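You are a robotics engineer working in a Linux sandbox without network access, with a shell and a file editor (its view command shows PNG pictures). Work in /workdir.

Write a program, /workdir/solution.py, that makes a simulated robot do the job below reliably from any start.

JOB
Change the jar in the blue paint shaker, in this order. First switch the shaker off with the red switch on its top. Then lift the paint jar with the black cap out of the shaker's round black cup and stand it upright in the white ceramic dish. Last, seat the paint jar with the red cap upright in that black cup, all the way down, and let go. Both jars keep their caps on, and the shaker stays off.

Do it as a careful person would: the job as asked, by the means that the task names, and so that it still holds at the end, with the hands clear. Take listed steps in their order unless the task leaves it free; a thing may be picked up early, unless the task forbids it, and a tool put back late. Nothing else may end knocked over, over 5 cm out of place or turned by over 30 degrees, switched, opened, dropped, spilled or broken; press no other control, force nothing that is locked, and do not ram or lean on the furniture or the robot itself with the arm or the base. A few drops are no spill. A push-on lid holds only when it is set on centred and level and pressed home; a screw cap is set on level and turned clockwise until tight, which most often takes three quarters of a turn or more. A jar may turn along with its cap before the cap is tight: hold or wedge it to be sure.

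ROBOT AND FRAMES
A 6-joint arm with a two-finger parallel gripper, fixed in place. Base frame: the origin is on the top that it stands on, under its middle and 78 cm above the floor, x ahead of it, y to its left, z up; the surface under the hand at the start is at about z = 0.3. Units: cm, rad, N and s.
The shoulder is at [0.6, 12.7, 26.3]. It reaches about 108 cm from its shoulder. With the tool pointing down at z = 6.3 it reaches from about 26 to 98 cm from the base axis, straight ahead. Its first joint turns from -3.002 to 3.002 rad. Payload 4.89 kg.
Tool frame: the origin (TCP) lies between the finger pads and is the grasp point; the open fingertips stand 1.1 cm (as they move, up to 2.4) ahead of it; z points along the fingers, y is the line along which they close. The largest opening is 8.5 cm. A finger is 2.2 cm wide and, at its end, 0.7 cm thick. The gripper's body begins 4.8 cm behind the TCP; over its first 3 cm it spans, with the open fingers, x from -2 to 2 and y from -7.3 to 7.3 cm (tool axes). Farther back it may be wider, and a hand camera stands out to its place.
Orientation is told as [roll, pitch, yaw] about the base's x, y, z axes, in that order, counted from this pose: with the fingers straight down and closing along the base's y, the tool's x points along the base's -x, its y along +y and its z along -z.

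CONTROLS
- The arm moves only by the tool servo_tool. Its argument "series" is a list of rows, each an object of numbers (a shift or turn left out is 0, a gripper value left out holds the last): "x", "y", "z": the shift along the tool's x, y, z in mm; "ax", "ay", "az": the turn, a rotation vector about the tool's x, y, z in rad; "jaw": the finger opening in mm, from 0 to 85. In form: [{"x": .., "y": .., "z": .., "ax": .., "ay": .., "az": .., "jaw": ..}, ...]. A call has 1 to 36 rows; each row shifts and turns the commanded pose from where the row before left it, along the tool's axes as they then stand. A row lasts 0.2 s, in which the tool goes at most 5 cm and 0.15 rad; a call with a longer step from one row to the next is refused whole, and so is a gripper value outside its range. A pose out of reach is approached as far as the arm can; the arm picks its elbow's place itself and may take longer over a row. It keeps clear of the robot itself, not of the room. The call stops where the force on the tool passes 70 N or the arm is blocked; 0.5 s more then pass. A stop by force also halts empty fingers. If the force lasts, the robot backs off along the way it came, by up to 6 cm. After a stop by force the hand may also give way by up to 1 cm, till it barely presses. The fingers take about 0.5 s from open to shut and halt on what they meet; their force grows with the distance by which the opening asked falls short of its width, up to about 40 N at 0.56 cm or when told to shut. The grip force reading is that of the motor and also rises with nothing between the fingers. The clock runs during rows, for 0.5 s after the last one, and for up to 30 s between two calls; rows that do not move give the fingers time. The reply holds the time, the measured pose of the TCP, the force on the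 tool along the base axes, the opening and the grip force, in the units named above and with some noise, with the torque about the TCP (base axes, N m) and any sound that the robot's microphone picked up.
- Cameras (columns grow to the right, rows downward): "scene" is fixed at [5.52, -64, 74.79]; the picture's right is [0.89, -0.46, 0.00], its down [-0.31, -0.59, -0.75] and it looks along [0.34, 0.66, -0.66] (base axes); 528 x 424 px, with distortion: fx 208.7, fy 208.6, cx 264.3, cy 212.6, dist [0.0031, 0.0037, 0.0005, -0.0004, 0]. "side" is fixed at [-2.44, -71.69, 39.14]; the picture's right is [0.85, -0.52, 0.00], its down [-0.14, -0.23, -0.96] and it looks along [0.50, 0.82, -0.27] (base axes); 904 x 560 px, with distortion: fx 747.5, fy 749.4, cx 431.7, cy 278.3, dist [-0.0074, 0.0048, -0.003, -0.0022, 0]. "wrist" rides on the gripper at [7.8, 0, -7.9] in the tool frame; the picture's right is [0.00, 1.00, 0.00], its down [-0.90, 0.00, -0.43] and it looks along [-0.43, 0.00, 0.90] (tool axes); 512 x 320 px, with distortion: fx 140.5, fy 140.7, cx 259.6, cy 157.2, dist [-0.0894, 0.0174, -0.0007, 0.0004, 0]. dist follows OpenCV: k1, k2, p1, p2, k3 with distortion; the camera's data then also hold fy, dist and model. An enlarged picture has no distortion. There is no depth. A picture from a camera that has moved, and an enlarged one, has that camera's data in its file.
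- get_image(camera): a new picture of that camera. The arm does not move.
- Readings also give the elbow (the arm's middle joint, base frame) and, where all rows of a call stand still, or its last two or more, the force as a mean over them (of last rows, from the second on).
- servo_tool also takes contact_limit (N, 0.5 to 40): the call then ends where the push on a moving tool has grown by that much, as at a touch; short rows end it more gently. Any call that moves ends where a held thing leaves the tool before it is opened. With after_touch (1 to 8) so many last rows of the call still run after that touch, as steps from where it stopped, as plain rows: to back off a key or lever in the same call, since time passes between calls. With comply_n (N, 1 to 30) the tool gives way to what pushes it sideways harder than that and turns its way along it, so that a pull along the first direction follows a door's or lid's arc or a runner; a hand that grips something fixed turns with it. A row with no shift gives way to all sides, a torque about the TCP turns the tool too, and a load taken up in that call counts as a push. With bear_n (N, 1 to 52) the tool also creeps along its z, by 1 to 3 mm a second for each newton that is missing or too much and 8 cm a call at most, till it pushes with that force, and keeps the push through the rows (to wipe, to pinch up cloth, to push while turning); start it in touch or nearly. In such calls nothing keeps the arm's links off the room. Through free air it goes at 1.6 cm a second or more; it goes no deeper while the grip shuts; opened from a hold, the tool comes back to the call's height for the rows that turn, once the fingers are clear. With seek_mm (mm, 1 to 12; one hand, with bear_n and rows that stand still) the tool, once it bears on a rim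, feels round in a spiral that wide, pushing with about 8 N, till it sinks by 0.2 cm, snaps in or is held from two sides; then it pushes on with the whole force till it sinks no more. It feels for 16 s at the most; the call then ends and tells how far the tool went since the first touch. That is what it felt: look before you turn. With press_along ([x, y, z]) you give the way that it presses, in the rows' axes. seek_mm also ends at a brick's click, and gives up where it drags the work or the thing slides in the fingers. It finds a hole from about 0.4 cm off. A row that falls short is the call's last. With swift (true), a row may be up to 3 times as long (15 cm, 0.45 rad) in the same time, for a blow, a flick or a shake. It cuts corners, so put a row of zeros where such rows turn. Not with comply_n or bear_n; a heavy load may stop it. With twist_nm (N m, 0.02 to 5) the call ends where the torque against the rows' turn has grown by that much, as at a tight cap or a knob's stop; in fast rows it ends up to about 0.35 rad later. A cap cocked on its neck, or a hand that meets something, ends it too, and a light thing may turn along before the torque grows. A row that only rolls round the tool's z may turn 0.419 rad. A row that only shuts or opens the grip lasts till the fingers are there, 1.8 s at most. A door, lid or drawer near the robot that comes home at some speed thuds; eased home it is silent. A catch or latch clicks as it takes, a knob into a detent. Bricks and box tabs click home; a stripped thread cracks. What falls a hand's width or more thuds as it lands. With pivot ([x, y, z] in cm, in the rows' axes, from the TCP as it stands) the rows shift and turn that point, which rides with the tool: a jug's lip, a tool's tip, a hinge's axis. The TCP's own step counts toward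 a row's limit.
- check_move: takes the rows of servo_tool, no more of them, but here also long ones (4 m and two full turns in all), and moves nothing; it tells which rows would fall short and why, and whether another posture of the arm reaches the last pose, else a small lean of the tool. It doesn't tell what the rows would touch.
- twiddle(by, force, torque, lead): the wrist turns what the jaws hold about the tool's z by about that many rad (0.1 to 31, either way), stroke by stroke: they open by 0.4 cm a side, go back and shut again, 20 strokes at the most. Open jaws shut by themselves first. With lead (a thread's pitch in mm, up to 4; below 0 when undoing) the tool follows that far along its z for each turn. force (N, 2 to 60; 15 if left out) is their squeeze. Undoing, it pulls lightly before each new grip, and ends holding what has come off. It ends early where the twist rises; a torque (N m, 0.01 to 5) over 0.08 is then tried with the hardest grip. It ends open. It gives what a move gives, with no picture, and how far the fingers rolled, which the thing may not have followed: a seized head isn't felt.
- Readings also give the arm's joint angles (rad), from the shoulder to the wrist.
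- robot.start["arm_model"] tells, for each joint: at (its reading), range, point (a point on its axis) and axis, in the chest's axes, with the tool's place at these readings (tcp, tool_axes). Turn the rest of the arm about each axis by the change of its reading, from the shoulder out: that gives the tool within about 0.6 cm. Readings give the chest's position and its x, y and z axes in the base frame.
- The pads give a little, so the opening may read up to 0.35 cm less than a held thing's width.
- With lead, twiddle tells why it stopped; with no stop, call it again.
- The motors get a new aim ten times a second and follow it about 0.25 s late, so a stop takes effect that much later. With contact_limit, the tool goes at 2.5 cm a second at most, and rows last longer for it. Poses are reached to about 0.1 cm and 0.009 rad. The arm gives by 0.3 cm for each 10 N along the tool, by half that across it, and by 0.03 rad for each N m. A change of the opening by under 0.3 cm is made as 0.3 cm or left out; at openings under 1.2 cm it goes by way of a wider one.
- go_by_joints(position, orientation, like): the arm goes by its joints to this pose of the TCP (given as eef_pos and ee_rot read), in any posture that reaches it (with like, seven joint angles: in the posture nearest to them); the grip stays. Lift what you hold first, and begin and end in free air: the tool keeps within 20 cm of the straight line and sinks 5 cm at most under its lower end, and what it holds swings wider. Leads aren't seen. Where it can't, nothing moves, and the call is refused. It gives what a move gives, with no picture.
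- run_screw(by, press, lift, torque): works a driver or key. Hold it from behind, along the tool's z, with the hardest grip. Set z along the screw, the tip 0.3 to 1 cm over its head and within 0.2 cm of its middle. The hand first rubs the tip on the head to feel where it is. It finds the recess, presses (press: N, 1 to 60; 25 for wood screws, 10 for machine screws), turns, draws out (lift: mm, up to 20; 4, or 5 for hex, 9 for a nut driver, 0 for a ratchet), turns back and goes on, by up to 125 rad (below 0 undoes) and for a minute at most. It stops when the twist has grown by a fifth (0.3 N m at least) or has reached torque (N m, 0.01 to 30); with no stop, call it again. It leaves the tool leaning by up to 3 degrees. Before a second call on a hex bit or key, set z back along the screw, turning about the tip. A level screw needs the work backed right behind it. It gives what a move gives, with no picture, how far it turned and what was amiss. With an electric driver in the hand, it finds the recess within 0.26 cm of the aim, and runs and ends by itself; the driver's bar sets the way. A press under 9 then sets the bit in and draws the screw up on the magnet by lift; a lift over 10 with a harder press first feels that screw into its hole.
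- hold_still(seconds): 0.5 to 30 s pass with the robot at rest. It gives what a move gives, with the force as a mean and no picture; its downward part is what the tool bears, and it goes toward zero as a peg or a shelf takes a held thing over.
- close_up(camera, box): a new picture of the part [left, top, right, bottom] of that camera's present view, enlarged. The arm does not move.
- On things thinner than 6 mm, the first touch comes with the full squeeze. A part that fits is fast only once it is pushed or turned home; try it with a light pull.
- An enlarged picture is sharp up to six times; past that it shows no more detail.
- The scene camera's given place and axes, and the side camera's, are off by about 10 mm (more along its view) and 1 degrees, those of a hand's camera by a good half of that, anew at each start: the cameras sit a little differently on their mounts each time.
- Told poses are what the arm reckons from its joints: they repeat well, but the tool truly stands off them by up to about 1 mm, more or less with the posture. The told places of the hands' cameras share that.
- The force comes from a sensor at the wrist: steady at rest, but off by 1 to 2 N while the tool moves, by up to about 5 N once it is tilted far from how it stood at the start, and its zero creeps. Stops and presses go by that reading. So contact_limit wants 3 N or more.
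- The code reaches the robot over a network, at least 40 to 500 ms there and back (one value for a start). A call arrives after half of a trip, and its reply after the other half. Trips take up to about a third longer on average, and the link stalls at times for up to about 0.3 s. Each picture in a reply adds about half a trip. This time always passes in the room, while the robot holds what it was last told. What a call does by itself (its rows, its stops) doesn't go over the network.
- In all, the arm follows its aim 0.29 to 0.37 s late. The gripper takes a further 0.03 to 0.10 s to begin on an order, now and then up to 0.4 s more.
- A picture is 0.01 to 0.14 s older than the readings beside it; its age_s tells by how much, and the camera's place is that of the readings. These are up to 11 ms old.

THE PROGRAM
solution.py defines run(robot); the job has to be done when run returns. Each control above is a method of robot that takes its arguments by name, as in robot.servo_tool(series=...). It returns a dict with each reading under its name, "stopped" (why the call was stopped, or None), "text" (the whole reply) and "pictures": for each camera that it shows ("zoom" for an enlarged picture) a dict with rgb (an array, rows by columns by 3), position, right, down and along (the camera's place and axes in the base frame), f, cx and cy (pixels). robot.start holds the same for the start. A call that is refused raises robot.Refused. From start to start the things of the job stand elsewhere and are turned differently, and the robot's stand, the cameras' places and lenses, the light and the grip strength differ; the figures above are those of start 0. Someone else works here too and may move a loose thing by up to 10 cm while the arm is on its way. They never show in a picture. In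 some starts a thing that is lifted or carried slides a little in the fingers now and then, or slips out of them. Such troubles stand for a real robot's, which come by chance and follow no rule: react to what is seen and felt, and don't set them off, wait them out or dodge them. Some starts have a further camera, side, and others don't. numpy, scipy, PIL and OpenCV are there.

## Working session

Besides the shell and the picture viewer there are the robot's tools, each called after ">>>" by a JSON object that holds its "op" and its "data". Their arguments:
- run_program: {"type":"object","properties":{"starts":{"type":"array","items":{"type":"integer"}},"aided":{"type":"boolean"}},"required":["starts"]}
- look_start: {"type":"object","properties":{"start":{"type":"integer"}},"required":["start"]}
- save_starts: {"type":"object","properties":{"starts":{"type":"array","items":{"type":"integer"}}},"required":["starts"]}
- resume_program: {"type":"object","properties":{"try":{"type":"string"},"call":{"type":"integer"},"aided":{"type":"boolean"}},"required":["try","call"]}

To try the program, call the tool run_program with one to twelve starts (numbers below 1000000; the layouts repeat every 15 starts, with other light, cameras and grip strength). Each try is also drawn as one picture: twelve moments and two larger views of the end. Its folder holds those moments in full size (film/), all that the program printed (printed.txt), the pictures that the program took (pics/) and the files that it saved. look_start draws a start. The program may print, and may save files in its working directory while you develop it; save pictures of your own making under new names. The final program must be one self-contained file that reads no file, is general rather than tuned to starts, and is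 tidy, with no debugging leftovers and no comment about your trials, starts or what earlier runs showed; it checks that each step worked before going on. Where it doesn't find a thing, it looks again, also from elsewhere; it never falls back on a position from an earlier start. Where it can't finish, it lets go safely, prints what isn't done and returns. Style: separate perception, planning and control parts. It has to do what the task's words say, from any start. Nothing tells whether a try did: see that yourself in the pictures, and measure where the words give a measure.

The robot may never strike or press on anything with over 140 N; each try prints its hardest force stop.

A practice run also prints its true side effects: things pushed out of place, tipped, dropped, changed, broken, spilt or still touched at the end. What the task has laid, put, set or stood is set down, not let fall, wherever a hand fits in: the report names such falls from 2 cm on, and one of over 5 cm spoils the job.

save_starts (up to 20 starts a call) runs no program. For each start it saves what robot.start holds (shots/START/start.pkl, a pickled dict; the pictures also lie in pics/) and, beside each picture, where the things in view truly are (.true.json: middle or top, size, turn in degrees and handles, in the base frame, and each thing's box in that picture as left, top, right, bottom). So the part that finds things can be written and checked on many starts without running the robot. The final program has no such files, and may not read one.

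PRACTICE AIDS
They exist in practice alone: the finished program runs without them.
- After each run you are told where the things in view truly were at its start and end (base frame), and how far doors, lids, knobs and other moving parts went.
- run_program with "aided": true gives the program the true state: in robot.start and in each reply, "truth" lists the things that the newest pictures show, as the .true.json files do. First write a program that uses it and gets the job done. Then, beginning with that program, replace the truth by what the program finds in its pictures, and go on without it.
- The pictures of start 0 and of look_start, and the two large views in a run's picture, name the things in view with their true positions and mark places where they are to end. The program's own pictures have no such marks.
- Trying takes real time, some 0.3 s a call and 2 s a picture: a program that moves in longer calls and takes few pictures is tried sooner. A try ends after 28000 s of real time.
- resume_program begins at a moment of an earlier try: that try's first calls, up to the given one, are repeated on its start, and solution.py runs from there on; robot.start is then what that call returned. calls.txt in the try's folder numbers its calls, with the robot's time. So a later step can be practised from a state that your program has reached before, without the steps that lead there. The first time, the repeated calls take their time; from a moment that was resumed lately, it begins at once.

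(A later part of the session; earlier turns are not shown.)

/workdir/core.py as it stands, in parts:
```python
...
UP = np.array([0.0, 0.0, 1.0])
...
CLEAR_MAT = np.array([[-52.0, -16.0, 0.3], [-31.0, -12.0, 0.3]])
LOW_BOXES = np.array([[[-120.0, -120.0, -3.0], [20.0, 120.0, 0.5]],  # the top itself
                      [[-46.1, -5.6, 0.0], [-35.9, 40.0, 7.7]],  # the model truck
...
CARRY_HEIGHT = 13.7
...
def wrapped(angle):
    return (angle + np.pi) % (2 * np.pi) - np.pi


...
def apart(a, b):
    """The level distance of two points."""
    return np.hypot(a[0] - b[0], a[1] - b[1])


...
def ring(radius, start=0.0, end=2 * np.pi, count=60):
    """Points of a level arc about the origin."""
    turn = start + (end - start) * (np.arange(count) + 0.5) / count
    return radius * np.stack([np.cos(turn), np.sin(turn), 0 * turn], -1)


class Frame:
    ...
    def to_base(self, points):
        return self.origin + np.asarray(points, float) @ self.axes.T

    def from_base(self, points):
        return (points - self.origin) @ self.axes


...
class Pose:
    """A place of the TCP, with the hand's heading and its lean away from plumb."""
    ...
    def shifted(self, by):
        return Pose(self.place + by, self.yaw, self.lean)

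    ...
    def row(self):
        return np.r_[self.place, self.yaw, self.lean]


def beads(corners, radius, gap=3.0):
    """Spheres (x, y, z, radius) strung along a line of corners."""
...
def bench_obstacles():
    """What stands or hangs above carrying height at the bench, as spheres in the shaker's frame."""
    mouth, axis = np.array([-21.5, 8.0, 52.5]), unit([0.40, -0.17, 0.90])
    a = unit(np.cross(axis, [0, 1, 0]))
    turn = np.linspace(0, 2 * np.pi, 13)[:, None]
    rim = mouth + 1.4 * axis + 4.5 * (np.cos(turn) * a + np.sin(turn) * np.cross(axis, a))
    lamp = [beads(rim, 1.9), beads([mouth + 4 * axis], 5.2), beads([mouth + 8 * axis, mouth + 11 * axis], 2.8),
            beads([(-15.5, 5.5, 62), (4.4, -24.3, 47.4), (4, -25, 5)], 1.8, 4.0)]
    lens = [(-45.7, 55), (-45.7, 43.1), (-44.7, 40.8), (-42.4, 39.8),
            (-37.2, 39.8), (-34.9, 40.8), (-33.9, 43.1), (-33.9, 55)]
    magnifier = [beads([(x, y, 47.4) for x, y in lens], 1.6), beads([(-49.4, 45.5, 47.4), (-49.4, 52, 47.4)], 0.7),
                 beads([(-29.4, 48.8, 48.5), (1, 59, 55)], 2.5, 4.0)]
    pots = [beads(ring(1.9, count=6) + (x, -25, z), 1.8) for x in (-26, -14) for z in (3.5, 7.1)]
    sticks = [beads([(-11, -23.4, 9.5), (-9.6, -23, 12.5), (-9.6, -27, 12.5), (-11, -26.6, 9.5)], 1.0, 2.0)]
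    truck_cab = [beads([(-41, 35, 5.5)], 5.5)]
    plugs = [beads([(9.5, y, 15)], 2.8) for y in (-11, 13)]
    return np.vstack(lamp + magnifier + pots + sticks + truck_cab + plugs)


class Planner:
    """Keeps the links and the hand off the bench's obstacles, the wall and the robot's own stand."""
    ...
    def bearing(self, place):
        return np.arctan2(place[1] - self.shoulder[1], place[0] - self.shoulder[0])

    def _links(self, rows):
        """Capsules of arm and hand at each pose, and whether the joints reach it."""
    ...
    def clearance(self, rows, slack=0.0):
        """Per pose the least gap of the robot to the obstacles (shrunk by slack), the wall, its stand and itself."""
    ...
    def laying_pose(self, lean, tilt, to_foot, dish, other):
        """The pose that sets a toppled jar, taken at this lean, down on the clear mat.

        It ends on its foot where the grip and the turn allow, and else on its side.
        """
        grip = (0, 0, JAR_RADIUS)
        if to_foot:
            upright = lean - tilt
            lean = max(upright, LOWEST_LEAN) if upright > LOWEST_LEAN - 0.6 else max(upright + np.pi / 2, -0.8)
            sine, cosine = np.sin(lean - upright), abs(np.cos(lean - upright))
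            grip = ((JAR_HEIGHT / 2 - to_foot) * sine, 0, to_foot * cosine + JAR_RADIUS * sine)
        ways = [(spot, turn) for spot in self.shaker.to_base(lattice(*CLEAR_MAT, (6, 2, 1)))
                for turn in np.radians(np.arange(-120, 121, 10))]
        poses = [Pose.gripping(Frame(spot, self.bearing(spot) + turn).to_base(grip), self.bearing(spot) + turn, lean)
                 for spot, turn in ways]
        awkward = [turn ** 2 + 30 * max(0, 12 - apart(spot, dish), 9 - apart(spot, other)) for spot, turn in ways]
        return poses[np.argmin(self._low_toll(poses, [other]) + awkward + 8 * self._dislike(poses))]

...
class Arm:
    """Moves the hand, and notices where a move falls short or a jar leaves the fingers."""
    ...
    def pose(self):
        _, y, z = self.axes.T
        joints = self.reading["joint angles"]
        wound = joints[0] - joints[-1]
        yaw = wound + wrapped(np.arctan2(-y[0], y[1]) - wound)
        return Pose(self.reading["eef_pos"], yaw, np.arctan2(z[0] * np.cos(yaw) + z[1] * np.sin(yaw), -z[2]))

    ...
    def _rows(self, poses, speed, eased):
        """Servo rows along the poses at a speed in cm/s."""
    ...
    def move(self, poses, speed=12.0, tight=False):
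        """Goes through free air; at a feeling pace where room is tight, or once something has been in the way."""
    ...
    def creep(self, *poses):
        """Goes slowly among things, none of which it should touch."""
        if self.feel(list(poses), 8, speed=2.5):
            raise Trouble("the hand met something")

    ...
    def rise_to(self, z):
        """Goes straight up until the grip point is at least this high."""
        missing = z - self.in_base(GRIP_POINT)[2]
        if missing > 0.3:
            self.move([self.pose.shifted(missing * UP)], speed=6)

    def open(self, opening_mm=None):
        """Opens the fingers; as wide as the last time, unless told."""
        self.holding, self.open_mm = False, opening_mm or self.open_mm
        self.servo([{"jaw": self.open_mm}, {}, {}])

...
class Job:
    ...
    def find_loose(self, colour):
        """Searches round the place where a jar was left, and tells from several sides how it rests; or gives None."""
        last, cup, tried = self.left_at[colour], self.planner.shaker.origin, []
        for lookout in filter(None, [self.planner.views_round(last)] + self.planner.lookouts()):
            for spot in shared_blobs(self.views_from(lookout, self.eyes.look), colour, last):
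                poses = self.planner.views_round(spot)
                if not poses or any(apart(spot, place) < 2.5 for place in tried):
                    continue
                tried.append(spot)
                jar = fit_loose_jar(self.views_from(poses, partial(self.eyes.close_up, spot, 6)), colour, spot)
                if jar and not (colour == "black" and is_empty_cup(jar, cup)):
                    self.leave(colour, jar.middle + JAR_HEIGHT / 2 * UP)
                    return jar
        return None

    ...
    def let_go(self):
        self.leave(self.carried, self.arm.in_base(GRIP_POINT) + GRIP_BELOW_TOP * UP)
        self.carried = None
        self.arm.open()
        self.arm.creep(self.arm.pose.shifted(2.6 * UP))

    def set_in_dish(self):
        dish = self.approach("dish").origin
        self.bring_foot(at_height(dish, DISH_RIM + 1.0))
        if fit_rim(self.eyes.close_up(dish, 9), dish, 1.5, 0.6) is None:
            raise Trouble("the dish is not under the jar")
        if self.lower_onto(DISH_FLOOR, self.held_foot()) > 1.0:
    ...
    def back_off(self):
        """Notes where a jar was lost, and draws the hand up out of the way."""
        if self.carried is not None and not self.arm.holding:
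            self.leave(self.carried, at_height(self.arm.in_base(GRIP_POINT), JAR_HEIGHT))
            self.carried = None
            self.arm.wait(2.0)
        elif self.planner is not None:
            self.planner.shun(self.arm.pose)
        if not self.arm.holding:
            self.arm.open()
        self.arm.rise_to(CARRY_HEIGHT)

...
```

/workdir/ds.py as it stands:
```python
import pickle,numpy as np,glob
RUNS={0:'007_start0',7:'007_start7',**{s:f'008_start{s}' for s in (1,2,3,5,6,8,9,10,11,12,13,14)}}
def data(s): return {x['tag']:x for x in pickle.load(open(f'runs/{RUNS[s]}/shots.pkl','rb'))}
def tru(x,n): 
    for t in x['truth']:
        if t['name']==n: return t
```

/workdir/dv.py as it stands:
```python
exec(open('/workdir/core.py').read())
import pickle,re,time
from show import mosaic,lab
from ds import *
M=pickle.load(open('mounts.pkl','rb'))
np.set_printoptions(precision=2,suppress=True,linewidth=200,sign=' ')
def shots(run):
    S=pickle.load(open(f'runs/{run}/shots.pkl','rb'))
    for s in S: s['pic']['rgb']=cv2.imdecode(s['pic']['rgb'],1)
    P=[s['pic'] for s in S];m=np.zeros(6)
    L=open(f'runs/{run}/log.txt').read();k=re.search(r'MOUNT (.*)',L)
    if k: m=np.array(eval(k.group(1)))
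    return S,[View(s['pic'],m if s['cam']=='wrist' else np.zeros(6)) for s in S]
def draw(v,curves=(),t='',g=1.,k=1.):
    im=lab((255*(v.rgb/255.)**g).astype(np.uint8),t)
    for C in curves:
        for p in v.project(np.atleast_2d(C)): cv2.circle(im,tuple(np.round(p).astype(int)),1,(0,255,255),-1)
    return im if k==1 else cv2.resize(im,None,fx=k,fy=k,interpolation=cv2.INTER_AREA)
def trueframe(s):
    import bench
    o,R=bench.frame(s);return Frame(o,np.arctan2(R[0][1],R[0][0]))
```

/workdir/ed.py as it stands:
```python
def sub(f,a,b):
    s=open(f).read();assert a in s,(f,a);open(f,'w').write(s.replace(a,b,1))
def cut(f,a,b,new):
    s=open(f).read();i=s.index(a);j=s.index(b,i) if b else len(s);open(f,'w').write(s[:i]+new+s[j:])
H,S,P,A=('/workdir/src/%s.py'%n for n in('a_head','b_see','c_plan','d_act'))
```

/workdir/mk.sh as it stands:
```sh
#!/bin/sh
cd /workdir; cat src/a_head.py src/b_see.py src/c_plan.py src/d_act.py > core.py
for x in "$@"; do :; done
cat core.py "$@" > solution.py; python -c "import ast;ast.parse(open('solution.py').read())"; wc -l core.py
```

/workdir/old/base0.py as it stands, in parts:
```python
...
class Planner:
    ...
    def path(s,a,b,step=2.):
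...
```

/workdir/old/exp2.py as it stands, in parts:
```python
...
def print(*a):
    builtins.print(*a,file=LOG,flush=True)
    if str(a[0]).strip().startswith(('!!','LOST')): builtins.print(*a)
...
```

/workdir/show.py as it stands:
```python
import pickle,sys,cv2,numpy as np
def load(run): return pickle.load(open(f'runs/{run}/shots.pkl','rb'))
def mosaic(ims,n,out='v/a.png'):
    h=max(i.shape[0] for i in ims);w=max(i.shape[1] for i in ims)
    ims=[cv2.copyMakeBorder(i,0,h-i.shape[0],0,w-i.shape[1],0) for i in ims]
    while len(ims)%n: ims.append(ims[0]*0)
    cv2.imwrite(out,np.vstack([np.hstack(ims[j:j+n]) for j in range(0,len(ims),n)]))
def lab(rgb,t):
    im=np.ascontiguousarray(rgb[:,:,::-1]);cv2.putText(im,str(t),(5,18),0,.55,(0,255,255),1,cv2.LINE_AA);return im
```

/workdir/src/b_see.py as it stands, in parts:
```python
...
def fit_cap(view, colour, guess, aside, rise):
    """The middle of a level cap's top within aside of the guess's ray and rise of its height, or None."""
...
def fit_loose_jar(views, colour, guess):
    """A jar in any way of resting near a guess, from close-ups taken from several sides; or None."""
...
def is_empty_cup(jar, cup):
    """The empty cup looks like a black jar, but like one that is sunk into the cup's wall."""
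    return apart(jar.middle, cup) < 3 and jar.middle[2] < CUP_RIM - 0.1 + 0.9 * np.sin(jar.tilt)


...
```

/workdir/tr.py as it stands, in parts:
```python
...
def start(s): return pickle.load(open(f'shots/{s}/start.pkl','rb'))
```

```bash
cd /workdir && grep -v -e 'views_from' -e pose_over runs/044_start109/log.txt | sed -n '/DROPPED/,$p' | cut -c1-230 | sed -n '61,150p' | grep -v '^# \(move_black\|pick_up\|set_right\)' | head -74
```

```text
# travel P(65.59 -14.15 14.86 y1.35 l0.25)
  [89] servo 12  t 168.9 [65.61, -14.18, 14.84] F [0.0, -0.2, 0.0] op 5.36 0.1   
    fit_loose_jar (V32, V33, V34) black [ 63.15 -11.26   1.8 ] -> .
# leave black [ 62.31 -12.63   4.54]
FOUND black [ 62.31 -12.63   2.16] tilt 90 yaw -132
TRUTH black [62.0, -12.8, 2.0] tilt 91 yaw -135 local [-35.6 -15.8   2. ]
# stand_up black .
    toppled_grip . . [ 43.18 -30.98   0.4 ] [ 53.68 -15.82   5.41] -> (P(63.50 -11.30 3.35 y-2.42 l0.00), 54, 4.17)
# travel P(63.50 -11.30 14.90 y-2.42 l0.00)
  [92] servo 34  t 182.0 [63.52, -11.28, 14.82] F [0.3, -0.4, 0.1] op 5.36 0.2   
  [93] servo 3  t 183.2 [63.52, -11.29, 14.82] F [0.2, 0.0, 0.1] op 5.36 0.1   
  [94] servo 23 8 t 188.5 [63.49, -11.25, 3.34] F [0.0, 0.0, 0.4] op 5.36 0.1   
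# lift black
  [95] servo 3  t 190.0 [63.5, -11.25, 3.35] F [0.2, -0.2, 1.1] op 3.28 43.3   
  [96] servo 2  t 191.1 [63.46, -11.24, 3.69] F [0.0, -0.1, -0.7] op 3.28 44.0   
  [97] servo 5 8 t 192.7 [63.53, -11.25, 5.94] F [0.3, 0.0, -0.7] op 3.28 43.5   
  [98] servo 10  t 195.4 [63.54, -11.28, 14.95] F [0.2, 0.0, -0.9] op 3.28 43.6   
# travel P(62.50 -6.62 14.24 y1.62 l-1.10)
  [99] servo 36  t 203.3 [62.56, -6.57, 14.27] F [-0.2, -1.0, -0.4] op 3.28 44.0   
  [100] servo 1  t 204.1 [62.54, -6.56, 14.24] F [0.2, -1.4, 0.1] op 3.28 43.8   
  [101] servo 36 4 t 212.0 [62.52, -6.64, 5.72] F [0.3, -1.1, 0.1] op 3.28 43.3   
  [102] servo 6 4 t 213.4 [62.52, -6.65, 5.33] F [0.2, -1.3, 1.3] op 3.28 43.9 stopped in row 4: the force on the tool changed by as much as was asked; the commanded pos  
# let_go
# leave black [62.57 -7.72  5.59]
  [103] servo 3  t 214.8 [62.52, -6.65, 5.33] F [0.1, -1.5, 0.7] op 5.44 0.0   
  [104] servo 6 8 t 216.7 [62.53, -6.71, 7.94] F [0.0, -1.1, 0.2] op 5.44 0.0   
# find_loose black
# travel P(62.52 -3.94 14.86 y-0.64 l0.25)
  [105] servo 6  t 218.4 [62.51, -6.7, 8.98] F [0.1, -1.1, 0.2] op 5.44 0.1   
!! TROUBLE the arm did not get to its aim
TRUTH black [62.0, -5.8, 2.5] tilt 0 yaw 0 local [-30.6 -10.9   2.5]
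# back_off
  [107] servo 3  t 219.7 [62.51, -6.7, 8.97] F [0.2, -1.1, 0.2] op 5.44 0.1   
  [108] servo 7  t 220.6 [62.51, -6.7, 8.97] F [0.2, -1.0, 0.3] op 5.44 0.1   
!! TROUBLE the arm did not get to its aim
# find_loose black
# travel P(63.17 -3.99 14.86 y-0.81 l0.25)
  [109] servo 6  t 222.1 [62.51, -6.7, 8.97] F [0.3, -1.1, 0.1] op 5.44 0.0   
!! TROUBLE the arm did not get to its aim
TRUTH black [62.0, -5.8, 2.5] tilt 0 yaw 0 local [-30.6 -10.9   2.5]
# back_off
  [111] servo 3  t 223.5 [62.51, -6.7, 8.98] F [0.2, -1.0, 0.3] op 5.44 0.0   
  [112] servo 7  t 224.3 [62.51, -6.7, 8.98] F [0.1, -1.1, 0.2] op 5.44 0.0   
!! TROUBLE the arm did not get to its aim
# find_loose black
# travel P(65.24 -6.17 14.86 y-0.81 l0.25)
  [113] servo 6  t 225.6 [62.51, -6.7, 8.98] F [0.0, -1.0, 0.2] op 5.44 0.0   
!! TROUBLE the arm did not get to its aim
TRUTH black [62.0, -5.8, 2.5] tilt 0 yaw 0 local [-30.6 -10.9   2.5]
# back_off
  [115] servo 3  t 226.9 [62.51, -6.7, 8.98] F [0.2, -0.9, 0.3] op 5.44 0.0   
  [116] servo 7  t 227.8 [62.51, -6.7, 8.98] F [0.0, -1.0, 0.2] op 5.44 0.1   
!! TROUBLE the arm did not get to its aim
# find_loose black
# travel P(65.24 -6.17 14.86 y-0.81 l0.25)
  [117] servo 6  t 228.9 [62.51, -6.7, 8.98] F [0.2, -1.1, 0.1] op 5.44 0.0   
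!! TROUBLE the arm did not get to its aim
TRUTH black [62.0, -5.8, 2.5] tilt 0 yaw 0 local [-30.6 -10.9   2.5]
# back_off
  [119] servo 3  t 230.3 [62.51, -6.7, 8.98] F [0.1, -0.8, 0.1] op 5.44 0.1   
  [120] servo 7  t 231.2 [62.51, -6.7, 8.98] F [0.1, -1.1, 0.3] op 5.44 0.0   
!! TROUBLE the arm did not get to its aim
# find_loose black
# travel P(67.30 -8.35 14.86 y-0.81 l0.25)
  [121] servo 6  t 232.4 [62.51, -6.7, 8.98] F [0.3, -1.0, 0.1] op 5.44 0.2   
!! TROUBLE the arm did not get to its aim
TRUTH black [62.0, -5.8, 2.5] tilt 0 yaw 0 local [-30.6 -10.9   2.5]
# back_off
  [123] servo 3  t 233.7 [62.51, -6.7, 8.98] F [0.2, -0.9, 0.1] op 5.44 0.1   
  [124] servo 7  t 234.6 [62.51, -6.7, 8.98] F [0.1, -0.8, 0.2] op 5.44 0.1   
!! TROUBLE the arm did not get to its aim
# find_loose black
# travel P(67.30 -8.35 14.86 y-0.81 l0.25)
  [125] servo 6  t 235.8 [62.51, -6.7, 8.98] F [0.2, -0.8, 0.3] op 5.44 0.0   
```

```bash
cd /workdir && cat core.py - > solution.py <<'E'
def run(robot):
    arm = Arm(robot); p = arm.pose
    print(robot.start['joint angles'], p.row())
    for name, aim in (('up', p.shifted(4 * UP)), ('unlean', Pose(p.place, p.yaw, -0.5)), ('both', Pose(p.place + 4 * UP, p.yaw, -0.3))):
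        r = robot.check_move(series=arm._rows([aim], 6, False)); print(name, r['text'][:420])
    r = robot.servo_tool(series=arm._rows([p.shifted(4 * UP)], 6, False)); print(r['text'][:400])
E
sed -n '105,108p' runs/044_start109/calls.txt; python -c "
import pickle;print(pickle.load(open('/workdir/shots/158/start.pkl','rb'))['arm_model'])"
```

```text
105 218.4 s servo_tool
106 218.4 s get_image
107 219.7 s servo_tool
108 220.6 s servo_tool
{'at': [-0.82868, -0.29828, 0.0, 2.03261, 1.73311, 1.57254, -0.83217], 'range': [[-2.96706, 2.96706], [-1.65806, 1.95477], [0.0, 0.0], [0.03491, 2.86234], [-1.15192, 4.76475], [-2.96706, 2.96706], [-3.05433, 3.05433]], 'point': [[6.0, 0.0, 0.0], [16.17, 9.33, 0.0], [16.17, 9.33, 0.0], [-1.93, 9.68, 40.63], [24.21, -18.83, 34.25], [33.57, -10.24, 34.25], [40.31, -17.62, 24.24]], 'axis': [[0.0, 0.0, 1.0], [0.737, 0.6759, 0.0], [0.0, 0.0, 0.0], [0.737, 0.6759, 0.0], [-0.737, -0.6759, 0.0], [-0.6759, 0.737, 0.0011], [-0.0021, -0.0004, -1.0]], 'slides': [False, False, False, False, False, False, False], 'tcp': [40.28, -17.62, 10.03], 'tool_axes': [[-1.0, -0.0036, 0.0021], [-0.0036, 1.0, -0.0004], [-0.0021, -0.0004, -1.0]]}
```

>>> {"op": "resume_program", "data": {"try": "044_start109", "call": 108}}

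```text
start 109: the program ran to its end; ended at 222 s after 4 calls; force stops 0; side effects: none; picture: runs/045_start109/film.png
truly, at the start (base frame, cm): paint shaker switch middle [74.0, 17.9, 5.1], turned to 14.0 degrees (shut -14.0, open 14.0); black paint jar middle [75.4, 23.4, 7.8], turned 156.0 degrees; thinner dish middle [43.0, -31.0, 1.2], turned 99.0 degrees; red paint jar middle [53.7, -15.6, 2.5], turned -45.0 degrees; shaker well top [75.4, 23.4, 5.6], turned 158.0 degrees; red paint jar cap middle [53.7, -15.6, 4.5], turned -45.0 degrees; wax tin middle [59.0, -30.1, 0.8], turned -45.0 degrees; rear left wheel middle [41.2, -4.7, 2.5], turned to -0.0 degrees (shut 0.0, open 360.0); mixing cup middle [73.5, -28.3, 2.1], turned -45.0 degrees; cocktail stick middle [54.7, -2.2, 0.4], turned -45.0 degrees; rinsing jar middle [75.0, -12.7, 4.3], turned -45.0 degrees; cement brush middle [71.1, -43.6, 0.3], turned -47.0 degrees; wide paint brush middle [73.7, -41.1, 0.4], turned -41.0 degrees; fine paint brush middle [75.9, -38.8, 0.3], turned -44.0 degrees; mixing cup middle [80.3, -31.5, 2.1], turned -45.0 degrees; dusting brush middle [70.1, -47.9, 0.5], turned -44.0 degrees
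truly, at the end (base frame, cm): paint shaker switch middle [74.0, 17.9, 5.1], turned to -14.0 degrees (shut -14.0, open 14.0); black paint jar middle [62.0, -5.8, 2.5], turned 21.0 degrees; thinner dish middle [43.0, -31.0, 1.2], turned 99.0 degrees; red paint jar middle [53.7, -15.6, 2.5], turned -45.0 degrees; shaker well top [75.5, 23.6, 5.6], turned 115.0 degrees; black paint jar cap middle [62.0, -5.8, 4.5], turned 21.0 degrees; cocktail stick middle [54.7, -2.2, 0.4], turned -45.0 degrees; red paint jar cap middle [53.7, -15.6, 4.5], turned -45.0 degrees; rinsing jar middle [75.0, -12.7, 4.3], turned -45.0 degrees; pin drill middle [59.7, 4.8, 0.7], turned -45.0 degrees; boom turntable middle [73.2, 3.2, 3.0], turned -45.0 degrees; wooden stand middle [73.2, 3.2, 1.4], turned -45.0 degrees; putty stick middle [50.3, 2.9, 0.5], turned -45.0 degrees; boom middle [65.7, 10.7, 4.9], turned to 0.0 degrees (shut 0.0, open 45.0); boom extension middle [62.6, 13.8, 5.0], slid to 0.0 (shut 0.0, open 15.0); stirring stick middle [83.7, -2.4, 6.8], turned -41.0 degrees
truly, parts that move: paint shaker switch turns from -14 (shut) to 14 (open) degrees: 14 at the start, -14 to 14 on the way, -14 at the end; rear left wheel turns from 0 (shut) to 360 (open) degrees: -0 at the start, -0 to -0 on the way, -0 at the end; shaker cup turns from 0 (shut) to 360 (open) degrees: 62429.5 at the start, 62429.5 to 79721.6 on the way, 79719.8 at the end; boom turns from 0 (shut) to 45 (open) degrees: 0 at the start, 0 to 0 on the way, 0 at the end; boom extension slides from 0 (shut) to 150 (open) mm: 0 at the start, 0 to 0 on the way, 0 at the end; bench lamp switch turns from -14 (shut) to 14 (open) degrees: 14 at the start, 14 to 14 on the way, 14 at the end
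[0.026, 0.812, 0.0, 1.941, 2.808, 2.676, -1.627] [62.52       -6.7         8.99        1.62172167 -1.10503472]
up would fall short: row 1, 2, 3, 4 (row 1: the arm would meet the robot's body; short by 1.0 cm and 0.0 rad; no clear posture reaches the last pose from here; it does with the tool turned by [0.0, -0.122, 0.227] rad about the base axes)
unlean every row is in reach
both every row is in reach
time: 221.8
eef_pos: [62.52, -6.7, 9.0]
ee_rot: [-0.012, 1.105, 1.611]
wrist_force: [0.3, -1.1, 0.3]
ft_torque: [0.14, 0.07, -0.01]
opening: 5.44
grasp_force: 0.1
joint angles: [0.026, 0.812, 0.0, 1.941, 2.808, 2.676, -1.627]
elbow: [36.81, 1.5, 55.61]
out of reach, approached as far as the arm can: row 1 (row 1: the arm would meet the robot's body; short by 1.0 cm and 0.0 rad)
joints allow a turn
```

```bash
cd /workdir && cat core.py - > solution.py <<'E'
import pickle,re
def run(robot):
    arm = Arm(robot); p = arm.pose; rng = np.random.default_rng(0); out = []
    arm.move([Pose(p.place + 8 * UP, p.yaw, 0), Pose([58, -10, 18], 0, 0)])
    def rows(poses):
        R, place, axes = [], arm.pose.place, arm.axes
        for q in poses:
            R.append(dict(zip(("x", "y", "z", "ax", "ay", "az"), map(float, np.r_[10 * (q.place - place) @ axes, Rotation.from_matrix(axes.T @ q.axes).as_rotvec()])))); place, axes = q.place, q.axes
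        return R
    for i in range(260):
        r, z, turn = rng.uniform(35, 88), rng.choice([4, 9, 15]), rng.uniform(-2.7, 2.7)
        place = np.array([r * np.cos(-.3), r * np.sin(-.3), z]); yaw = -.35 + turn
        sign = -1 if i % 5 else 1
        poses = [Pose(place, yaw / 2, 0)] + [Pose(place, yaw, sign * l) for l in np.arange(0, 1.21 if sign < 0 else .81, .05)]
        t = robot.check_move(series=rows(poses))['text']
        m = re.search(r'fall short: row (\d+)', t)
        out.append((poses[int(m.group(1)) - 1].row() if m else poses[-1].row(), t[:300] if m else ''))
    pickle.dump(out, open('lim.pkl', 'wb'))
E

```

```text
(no output)
```

>>> {"op": "resume_program", "data": {"try": "044_start109", "call": 108}}

```text
start 109: the program ran to its end; ended at 242 s after 261 calls; force stops 0; side effects: none; picture: runs/046_start109/film.png
truly, at the start (base frame, cm): paint shaker switch middle [74.0, 17.9, 5.1], turned to 14.0 degrees (shut -14.0, open 14.0); black paint jar middle [75.4, 23.4, 7.8], turned 156.0 degrees; thinner dish middle [43.0, -31.0, 1.2], turned 99.0 degrees; red paint jar middle [53.7, -15.6, 2.5], turned -45.0 degrees; shaker well top [75.4, 23.4, 5.6], turned 158.0 degrees; red paint jar cap middle [53.7, -15.6, 4.5], turned -45.0 degrees; wax tin middle [59.0, -30.1, 0.8], turned -45.0 degrees; rear left wheel middle [41.2, -4.7, 2.5], turned to -0.0 degrees (shut 0.0, open 360.0); mixing cup middle [73.5, -28.3, 2.1], turned -45.0 degrees; cocktail stick middle [54.7, -2.2, 0.4], turned -45.0 degrees; rinsing jar middle [75.0, -12.7, 4.3], turned -45.0 degrees; cement brush middle [71.1, -43.6, 0.3], turned -47.0 degrees; wide paint brush middle [73.7, -41.1, 0.4], turned -41.0 degrees; fine paint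 brush middle [75.9, -38.8, 0.3], turned -44.0 degrees; mixing cup middle [80.3, -31.5, 2.1], turned -45.0 degrees; dusting brush middle [70.1, -47.9, 0.5], turned -44.0 degrees
truly, at the end (base frame, cm): paint shaker switch middle [74.0, 17.9, 5.1], turned to -14.0 degrees (shut -14.0, open 14.0); black paint jar middle [62.0, -5.8, 2.5], turned 21.0 degrees; thinner dish middle [43.0, -31.0, 1.2], turned 99.0 degrees; red paint jar middle [53.7, -15.6, 2.5], turned -45.0 degrees; shaker well top [75.5, 23.6, 5.6], turned 115.0 degrees; black paint jar cap middle [62.0, -5.8, 4.5], turned 21.0 degrees; red paint jar cap middle [53.7, -15.6, 4.5], turned -45.0 degrees; cocktail stick middle [54.7, -2.2, 0.4], turned -45.0 degrees; rinsing jar middle [75.0, -12.7, 4.3], turned -45.0 degrees; pin drill middle [59.7, 4.8, 0.7], turned -45.0 degrees; rear left wheel middle [41.2, -4.7, 2.5], turned to -0.0 degrees (shut 0.0, open 360.0); boom turntable middle [73.2, 3.2, 3.0], turned -45.0 degrees; boom middle [65.7, 10.7, 4.9], turned to 0.0 degrees (shut 0.0, open 45.0); wooden stand middle [73.2, 3.2, 1.4], turned -45.0 degrees; wax tin middle [59.0, -30.1, 0.8], turned -45.0 degrees; boom extension middle [62.6, 13.8, 5.0], slid to 0.0 (shut 0.0, open 15.0)
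truly, parts that move: paint shaker switch turns from -14 (shut) to 14 (open) degrees: 14 at the start, -14 to 14 on the way, -14 at the end; rear left wheel turns from 0 (shut) to 360 (open) degrees: -0 at the start, -0 to -0 on the way, -0 at the end; boom turns from 0 (shut) to 45 (open) degrees: 0 at the start, 0 to 0 on the way, 0 at the end; boom extension slides from 0 (shut) to 150 (open) mm: 0 at the start, 0 to 0 on the way, 0 at the end
```

```bash
cd /workdir && cat > t96.py <<'E'
from dv import *
F=trueframe(109);st=pickle.load(open('shots/4/start.pkl','rb'));P=Planner(st,F)
D=pickle.load(open('runs/046_start109/lim.pkl','rb'))+[(np.array([62.52,-6.7,9.2,1.6217,-1.105]),'(row 1: the arm would meet;')]
rows=np.array([d[0] for d in D]);arm,hand,reached=P._links(rows)
def seg(c,e):
    A=np.linspace(c[0],c[1],25)[:,None];B=np.linspace(e[0],e[1],25)[None];return norm(A-B,axis=-1).min((0,1))-c[2]-e[2]
G=np.array([[seg(arm[k],h) for h in hand[:4]] for k in (2,3)]).transpose(2,0,1).reshape(len(D),-1)
hit=np.array([bool(d[1]) for d in D]);print(hit.sum())
for i in np.where(hit)[0]:
    r=rows[i];print(np.array([np.hypot(*r[:2]),r[2],wrapped(r[3]-P.bearing(r)),r[4]]),G[i],P.clearance(r),re.search(r'\(row \d+: ([^;]*)',D[i][1]).group(1)[:40])
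print('free min',np.sort(G[~hit],0)[:3])
E
python t96.py
```

```text
42
[78.24 15.    1.9  -1.2 ] [ 3.48  5.93  6.27  1.67  2.    5.73  5.91  0.89] [ 2.18] the arm would meet the robot's body
[73.24  9.    0.11 -1.1 ] [  8.14   5.37  15.97  10.8    2.     7.42  13.97  12.18] [-9.] joint 3 at its end (1 is at the shoulder
[82.18  4.    0.64 -0.85] [  7.24   4.12  15.28  11.75   2.     5.16  13.36  11.46] [-9.] joint 3 at its end (1 is at the shoulder
[85.59 15.   -0.03 -0.5 ] [  8.35  10.38  17.8   14.27   2.     7.73  14.1   13.06] [-9.] joint 3 at its end (1 is at the shoulder
[85.29  9.   -0.24 -0.6 ] [  8.35  12.19  18.08  14.6    2.     7.77  14.11  13.08] [-9.] joint 3 at its end (1 is at the shoulder
[75.16  9.    0.13 -1.  ] [  8.14   5.86  16.38  11.56   2.     7.39  13.97  12.27] [-9.] joint 3 at its end (1 is at the shoulder
[76.65  9.   -0.49 -1.  ] [  8.18  12.48  18.66  13.93   2.     7.79  14.1   13.05] [-9.] joint 3 at its end (1 is at the shoulder
[82.17  4.    1.71 -1.2 ] [ 3.21  4.11  7.76  1.85  2.    3.89  7.45  1.3 ] [-2.46] the arm would meet the robot's body
[64.29  4.    1.86 -1.2 ] [ 3.32  5.24  6.75  1.46  2.    5.03  6.42  0.74] [ 2.46] the arm would meet the robot's body
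[83.23 15.    1.72 -1.2 ] [ 3.21  4.14  7.73  1.83  2.    3.92  7.42  1.27] [ 3.96] the arm would meet the robot's body
[57.02  4.    1.77 -1.2 ] [ 3.2   4.02  7.83  1.92  2.    3.8   7.52  1.38] [ 3.47] the arm would meet the robot's body
[81.71  4.    0.03 -0.75] [  8.29   9.05  17.42  13.6    2.     7.64  14.07  12.85] [-9.] joint 3 at its end (1 is at the shoulder
[39.71  9.    2.6  -0.4 ] [  7.62  15.47  13.29  13.4    2.    12.19   8.44  12.21] [-9.] the arm would meet the robot's body
[86.85  4.    0.46 -0.6 ] [  7.94   7.05  16.73  13.37   2.     6.79  13.78  12.5 ] [-9.] joint 3 at its end (1 is at the shoulder
[72.68  4.    0.02 -1.1 ] [  8.25   6.77  16.6   11.55   2.     7.6   14.04  12.5 ] [-9.] joint 3 at its end (1 is at the shoulder
[76.4   4.   -0.1  -0.95] [  8.35   8.98  17.55  12.97   2.     7.74  14.11  12.93] [-9.] joint 3 at its end (1 is at the shoulder
[56.57  9.   -2.71 -1.1 ] [  4.04  20.7   19.12  23.24   2.    11.72   9.32  11.81] [ 10.19] the arm would meet the robot's body
[72.3  15.    1.71 -1.2 ] [ 3.2   3.88  7.97  2.04  2.    3.62  7.66  1.53] [ 2.63] the arm would meet the robot's body
[71.25  4.    1.73 -1.2 ] [ 3.2   4.02  7.84  1.92  2.    3.79  7.53  1.39] [-3.28] the arm would meet the robot's body
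[82.53  9.   -2.51  0.8 ] [  7.35  13.76   6.83  12.06   2.    11.59   6.35  11.67] [-9.] joint 3 at its end (1 is at the shoulder
[72.71  9.    0.35 -1.2 ] [  7.64   2.63  14.53   9.5    2.     6.61  13.6   11.  ] [-9.] joint 3 at its end (1 is at the shoulder
[78.78 15.    1.67 -1.2 ] [ 3.21  3.48  8.29  2.37  2.    3.11  7.98  1.93] [ 2.23] the arm would meet the robot's body
[87.84  9.   -0.84 -0.65] [  7.96  16.47  18.95  16.63   2.     8.07  13.84  12.53] [-9.] joint 3 at its end (1 is at the shoulder
[85.01  9.    0.04 -0.6 ] [  8.31   9.63  17.6   13.99   2.     7.67  14.08  13.01] [-9.] joint 3 at its end (1 is at the shoulder
[81.82  4.    0.28 -0.75] [  8.05   7.04  16.74  13.02   2.     7.13  13.91  12.49] [-9.] joint 3 at its end (1 is at the shoulder
[ 46.79  15.     0.3    0.75] [  6.67  16.57  22.67  21.89   2.     8.73  13.17  11.53] [-1.9] the arm would meet the robot's body
[78.55  4.   -0.15 -0.85] [  8.36  10.1   17.86  13.67   2.     7.77  14.11  13.04] [-9.] joint 3 at its end (1 is at the shoulder
[37.15  4.    2.41 -0.25] [  7.67  14.88  13.84  12.88   2.    12.     8.6   11.66] [-9.] the arm would meet the robot's body
[78.57 15.   -0.21 -0.8 ] [  8.36  10.05  17.89  13.31   2.     7.77  14.11  13.09] [-9.] joint 3 at its end (1 is at the shoulder
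[83.39 15.    1.72 -1.2 ] [ 3.21  4.15  7.72  1.82  2.    3.93  7.41  1.27] [ 4.06] the arm would meet the robot's body
[87.51 15.    1.76 -1.15] [ 3.5   4.7   7.77  2.03  2.    4.49  7.38  1.5 ] [ 5.07] the arm would meet the robot's body
[79.58 15.   -0.16 -0.75] [  8.36   9.87  17.84  13.46   2.     7.77  14.11  13.07] [-9.] joint 3 at its end (1 is at the shoulder
[57.69  9.    1.84 -1.2 ] [ 3.25  4.78  7.13  1.51  2.    4.58  6.81  0.84] [ 4.58] the arm would meet the robot's body
[48.88 15.   -2.64 -0.95] [  6.49  21.59  19.36  22.65   2.    10.95  10.46  11.02] [-0.65] the arm would meet the robot's body
[67.01  4.    1.78 -1.15] [ 3.48  4.54  7.9   2.11  2.    4.33  7.52  1.6 ] [-0.86] the arm would meet the robot's body
[73.01  9.   -0.11 -1.1 ] [  8.34   7.64  16.82  11.47   2.     7.74  14.1   12.86] [-9.] joint 3 at its end (1 is at the shoulder
[87.97 15.    1.76 -1.15] [ 3.5   4.7   7.76  2.03  2.    4.5   7.38  1.49] [ 4.59] the arm would meet the robot's body
[81.03  4.    0.02 -0.75] [  8.3    9.16  17.46  13.63   2.     7.66  14.08  12.87] [-9.] joint 3 at its end (1 is at the shoulder
[ 35.33   9.     0.96   0.3 ] [  8.02  15.1   20.07  17.55   2.    10.54  11.03  10.85] [-1.07] the arm would meet the robot's body
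[49.51  9.   -2.57 -1.1 ] [  5.46  21.39  20.62  22.89   2.    10.57  10.98  10.86] [ 1.68] the arm would meet the robot's body
[73.8   4.   -0.22 -1.1 ] [  8.36   9.23  17.54  12.46   2.     7.77  14.12  13.09] [-9.] joint 3 at its end (1 is at the shoulder
[62.88  9.2   1.74 -1.1 ] [ 3.71  4.24  8.65  2.84  2.    3.94  8.2   2.48] [ 3.48] the arm would meet
free min [[ 2.06 -0.84  4.49  1.38  2.   -1.86  4.29  0.74]
 [ 2.26 -0.83  4.81  1.49  2.   -1.86  4.56  0.74]
 [ 2.52 -0.82  5.38  1.52  2.   -1.86  5.    0.8 ]]
```

```bash
cd /workdir && python - <<'E'
from ed import *
sub(H,"LOW_BOXES = np","POTS = np.array([[-26.0, -25.0, 0.0], [-14.0, -25.0, 0.0]])\nLOW_BOXES = np")
sub(P,"pots = [beads(ring(1.9, count=6) + (x, -25, z), 1.8) for x in (-26, -14) for z in (3.5, 7.1)]","pots = [beads(ring(1.9, count=6) + pot + z * UP, 1.8) for pot in POTS for z in (3.5, 7.1)]")
sub(P,"for turn in np.radians(np.arange(-120, 121, 10))]","for turn in np.radians(np.arange(-120, 81, 10))]  # farther left, a low hand meets the forearm")
sub(A,"""        last, cup, tried = self.left_at[colour], self.planner.shaker.origin, []
""","""        last, cup = self.left_at[colour], self.planner.shaker.origin
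        ruled_out = list(self.planner.shaker.to_base(POTS))
""")
sub(A,"for place in tried):","for place in ruled_out):")
sub(A,"tried.append(spot)","ruled_out.append(spot)")
sub(A,'''        """Notes where a jar was lost, and draws the hand up out of the way."""''','''        """Notes where a jar was lost, and draws the hand up out of the way; more upright, if it can't rise as it is."""''')
sub(A,"""            self.arm.open()
        self.arm.rise_to(CARRY_HEIGHT)

    def put_back""","""            self.arm.open()
        try:
            self.arm.rise_to(CARRY_HEIGHT)
        except Trouble:
            here = self.arm.pose
            self.arm.creep(Pose(here.place + 3 * UP, here.yaw, here.lean / 2))

    def put_back""")
E
./mk.sh; awk 'length>120' core.py; grep -E 'DROPPED|FOUND|TRUTH|TROUBLE|shared_blobs|fit_loose|fit_cap|lift|sightings' runs/044_start103/log.txt | sed -n '/DROPPED black/,/DROPPED red/p' | cut -c1-200 | head -60
```

```text
1377 core.py
DROPPED black lean 0.2949334602664223 [-1.4 -5.8 15.2]
!! TROUBLE the jar slipped out of the fingers
    shared_blobs (V22, V23, V24) black [78.55 18.45  4.77] -> [[75.92 23.26 10.2 ] [75.05 17.13  1.8 ] [80.73 22.82  1.8 ] [88.61 20.63  1.8 ]]
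    fit_loose_jar (V25, V26, V27) black [75.92 23.26 10.2 ] -> .
    fit_loose_jar (V28, V29, V30) black [75.05 17.13  1.8 ] -> None
    fit_loose_jar (V31, V32, V33) black [80.73 22.82  1.8 ] -> None
    fit_loose_jar (V34, V35, V36) black [88.61 20.63  1.8 ] -> None
    shared_blobs (V37, V38, V39, V40) black [78.55 18.45  4.77] -> []
    shared_blobs (V41, V42, V43, V44) black [78.55 18.45  4.77] -> [[74.17 -0.8   1.8 ] [85.55 -4.3   7.4 ]]
    fit_loose_jar (V45, V46, V47) black [74.17 -0.8   1.8 ] -> None
    fit_loose_jar (V48, V49, V50) black [85.55 -4.3   7.4 ] -> .
FOUND black [82.81 -4.45  8.17] tilt 46 yaw 65
!! TROUBLE the hand met something
    shared_blobs (V53, V54, V55) black [82.81 -4.45 10.55] -> [[ 84.56  -5.33   8.8 ] [ 76.25   1.23   1.8 ] [ 88.5  -19.77   1.8 ] [ 84.13 -27.2    1.8 ]]
    fit_loose_jar (V56, V57, V58) black [84.56 -5.33  8.8 ] -> None
    fit_loose_jar (V59, V60, V61) black [76.25  1.23  1.8 ] -> None
    fit_loose_jar (V62, V63, V64) black [ 88.5  -19.77   1.8 ] -> None
    fit_loose_jar (V65, V66, V67) black [ 84.13 -27.2    1.8 ] -> None
    shared_blobs (V68, V69, V70, V71) black [82.81 -4.45 10.55] -> []
    shared_blobs (V72, V73, V74, V75) black [82.81 -4.45 10.55] -> [[ 86.31  -4.45   7.4 ] [ 72.31  -0.08   1.8 ] [ 81.5   -3.14   8.8 ] [ 85.88 -27.64   3.2 ]]
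    fit_loose_jar (V76, V77, V78) black [72.31 -0.08  1.8 ] -> None
    fit_loose_jar (V79, V80, V81) black [81.5  -3.14  8.8 ] -> None
    shared_blobs (V82, V83, V84, V85) black [82.81 -4.45 10.55] -> [[ 80.63  -4.89   1.8 ] [ 84.56  -5.33   7.4 ] [ 74.5   -0.08   1.8 ] [ 85.   -19.77   1.8 ]]
    fit_loose_jar (V86, V87, V88) black [ 85.   -19.77   1.8 ] -> None
FOUND none
# sightings black jar
    fit_cap V91 black [82.81 -4.45 10.55] 1 1.2 -> None
    fit_cap V93 black [65.63 13.8   4.77] 2 2.8 -> None
    fit_cap V94 black [ 85.75 -23.39   4.77] 2 2.8 -> None
    fit_cap V95 black [ 89.69 -17.27   4.77] 2 2.8 -> None
    fit_cap V96 black [ 89.69 -26.45  10.37] 2 2.8 -> None
    fit_cap V97 black [84.44 -3.7  10.37] 2 2.8 -> [86.84 -2.26 13.92]
    fit_cap V98 black [86.84 -2.26 13.92] 1 1.2 -> None
    fit_cap V100 black [76.66 -1.51  4.77] 2 2.8 -> None
    fit_cap V101 black [83.22 -0.2   4.77] 2 2.8 -> None
    fit_cap V102 black [102.47 -10.7    4.77] 2 2.8 -> None
    fit_cap V103 black [91.97  3.3  10.37] 2 2.8 -> None
    fit_cap V104 black [109.03  13.8   10.37] 2 2.8 -> None
    fit_cap V105 black [82.34 -4.57 10.37] 2 2.8 -> None
    fit_cap V107 black [76.75 -1.56  4.77] 2 0 -> None
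    fit_cap V108 black [83.31 -0.25  4.77] 2 0 -> None
    fit_cap V109 black [90.75  1.5   4.77] 2 0 -> None
    fit_cap V110 black [92.06  3.25 10.37] 2 0 -> None
    fit_cap V111 black [82.44 -4.62 10.37] 2 0 -> None
    fit_cap V112 black [99.94  5.44 10.37] 2 0 -> None
    fit_cap V114 black [28.19 19.88  4.77] 2 0 -> None
    fit_cap V115 black [ 89.44 -27.38   4.77] 2 0 -> None
    fit_cap V116 black [89.44 38.69  4.77] 2 0 -> None
    fit_cap V117 black [25.56 11.12 10.37] 2 0 -> None
    fit_cap V118 black [ 80.69 -31.31  10.37] 2 0 -> None
    fit_cap V119 black [80.69 27.75 10.37] 2 0 -> None
    fit_cap V121 black [78.5  -6.38  4.77] 2 0 -> None
    fit_cap V122 black [22.5  47.88  4.77] 2 0 -> None
    fit_cap V123 black [-32.62  99.94   4.77] 2 0 -> None
    fit_cap V124 black [ 84.62 -15.12  10.37] 2 0 -> None
    fit_cap V125 black [36.5  31.69 10.37] 2 0 -> None
    fit_cap V126 black [62.75 57.5  10.37] 2 0 -> None
    fit_cap V128 black [ 46.12 -13.81   4.77] 2 0 -> None
    fit_cap V129 black [ 10.69 -19.5    4.77] 2 0 -> None
    fit_cap V130 black [ 81.56 -49.25   4.77] 2 0 -> None
```

```bash
cd /workdir && grep -E 'DROPPED|FOUND|TRUTH|TROUBLE|fit_cap.*-> \[|lift' runs/044_start103/log.txt | sed -n '/FOUND none/,/DROPPED red/p' | cut -c1-200; cat > t97.py <<'E'
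from dv import *
import sys
S,V=shots(sys.argv[1]);F=trueframe(int(sys.argv[1].split('start')[1]))
for n in map(int,sys.argv[2:]):
    print(n,[(t['name'],t['centre'],t.get('tilt'),F.from_base(np.array(t['centre'])).round(1)) for t in S[n]['truth'] or [] if 'paint jar' in t['name'] and 'cap' not in t['name'] and t['name'][0] in 'br'])
mosaic([lab(cv2.resize((255*(V[n].rgb/255.)**.75).astype(np.uint8),(416,260),interpolation=cv2.INTER_AREA),n) for n in map(int,sys.argv[2:])],3,'m.png')
E
python t97.py 044_start103 22 23 24 25 26 27
```

```text
FOUND none
    fit_cap V97 black [84.44 -3.7  10.37] 2 2.8 -> [86.84 -2.26 13.92]
    fit_cap V152 black [75.   22.5  10.37] 2 0 -> [74.3  21.26 11.1 ]
    fit_cap V159 black [66.3  20.7  10.37] 2 2.8 -> [64.55 19.76  8.38]
    fit_cap V165 black [75.36 23.14 10.37] 2 2.8 -> [75.43 23.04 10.62]
    fit_cap V166 black [75.43 23.04 10.62] 1 1.2 -> [75.74 23.34 10.42]
    fit_cap V167 black [75.74 23.34 10.42] 1 1.2 -> [75.75 23.34 10.42]
    fit_cap V168 black [75.75 23.34 10.42] 1 1.2 -> [75.72 23.36 10.4 ]
# lift black
    fit_cap V176 black [ 48.42 -42.52   5.17] 1 1.2 -> [ 48.27 -42.37   5.3 ]
    fit_cap V177 red [ 53.51 -15.91   5.38] 1 1.2 -> [ 53.54 -15.65   5.24]
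    fit_cap V178 red [ 53.54 -15.65   5.24] 1 1.2 -> [ 53.59 -15.63   5.16]
    fit_cap V179 red [ 53.59 -15.63   5.16] 1 1.2 -> [ 53.55 -15.63   5.12]
# lift red
DROPPED red lean 0.29683210557991857 [-25.2 -14.9  15.2]
22 [('black paint jar', [75.7, 23.6, 7.8], 0, array([ 0.2,  0.1,  7.8])), ('red paint jar', [53.7, -15.6, 2.5], 0, array([-43.1, -12. ,   2.5]))]
23 [('black paint jar', [75.7, 23.6, 7.8], 0, array([ 0.2,  0.1,  7.8])), ('red paint jar', [53.7, -15.6, 2.5], 0, array([-43.1, -12. ,   2.5]))]
24 [('black paint jar', [75.7, 23.6, 7.8], 0, array([ 0.2,  0.1,  7.8])), ('red paint jar', [53.7, -15.6, 2.5], 0, array([-43.1, -12. ,   2.5]))]
25 [('black paint jar', [75.7, 23.6, 7.8], 0, array([ 0.2,  0.1,  7.8])), ('red paint jar', [53.7, -15.6, 2.5], 0, array([-43.1, -12. ,   2.5]))]
26 [('black paint jar', [75.7, 23.6, 7.8], 0, array([ 0.2,  0.1,  7.8])), ('red paint jar', [53.7, -15.6, 2.5], 0, array([-43.1, -12. ,   2.5]))]
27 [('black paint jar', [75.7, 23.6, 7.8], 0, array([ 0.2,  0.1,  7.8])), ('red paint jar', [53.7, -15.6, 2.5], 0, array([-43.1, -12. ,   2.5]))]
```

View /workdir/m.png

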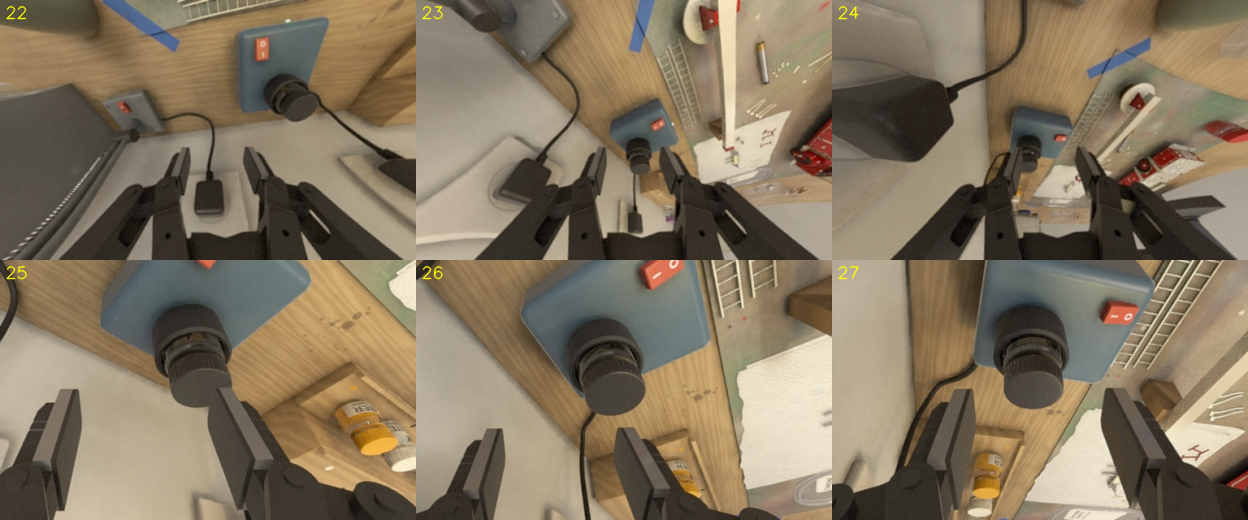

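```bash
cd /workdir && cat > t98.py <<'E'
from dv import *
import glob,os
from multiprocessing import Pool
jobs=[]
for d in sorted(glob.glob('runs/0[1-4]*_start*')):
    if not os.path.exists(d+'/shots.pkl') or not os.path.exists(d+'/log.txt'): continue
    L=open(d+'/log.txt').read();s=int(d.split('start')[1]);F=trueframe(s)
    if 'MOUNT' not in L: continue
    for a,b,c,g in re.findall(r'fit_loose_jar \(V(\d+), V(\d+), V(\d+)\) black \[([^\]]*)\] -> \.',L):
        g=np.array(g.split(),float)
        if apart(g,F.origin)<4: jobs.append((d[5:],(int(a),int(b),int(c)),g,s))
def one(j):
    S,V=shots(j[0]);F=trueframe(j[3]);W=[V[i] for i in j[1]];jar=fit_loose_jar(W,'black',j[2])
    T=[t for i in j[1] for t in S[i]['truth'] or [] if t['name']=='black paint jar']
    caps=[fit_cap(v,'black',F.origin+10.37*UP,1.0,1.2) for v in W]
    return j[0],jar and (F.from_base(jar.middle),round(np.degrees(jar.tilt))),jar and is_empty_cup(jar,F.origin),T and (F.from_base(np.array(T[0]['centre'])),T[0]['tilt']),[c if c is None else F.from_base(c) for c in caps]
print(len(jobs))
for r in Pool(2).map(one,jobs[-24:]): print(*r)
E
python t98.py
```

```text
6
017_start48 (array([ 0.24,  0.96,  9.12]), 52) False (array([ 0.18,  0.84,  8.9 ]), 52) [array([-2.35, -0.4 , 11.9 ]), None, None]
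019_start48 (array([ 0.27,  1.09,  9.04]), 52) False (array([ 0.18,  0.84,  8.9 ]), 52) [array([-2.36, -0.4 , 11.93]), None, array([ 0.39, -0.03,  9.09])]
019_start55 (array([ 0.96,  0.26,  8.6 ]), 38) False (array([ 0.75,  0.2 ,  8.8 ]), 44) [array([  2.54,   1.03,  12.11]), array([-1.13,  1.46, 11.37]), None]
020_start55 (array([ 0.39,  0.04,  8.89]), 48) False (array([ 0.25, -0.  ,  8.8 ]), 49) [None, array([  0.88,   0.43,  10.67]), None]
044_start103 (array([ 0.32,  0.65,  7.91]), 23) True (array([ 0.18,  0.13,  7.8 ]), 0) [array([-0.15, -0.21, 10.53]), array([ 0.  , -0.15, 10.5 ]), array([ 0.09, -0.19, 10.52])]
044_start106 (array([-1.  , -1.52, 10.08]), 3) False (array([-0.88, -1.36,  9.9 ]), 0) [None, array([-0.99, -1.62, 12.57]), None]
```

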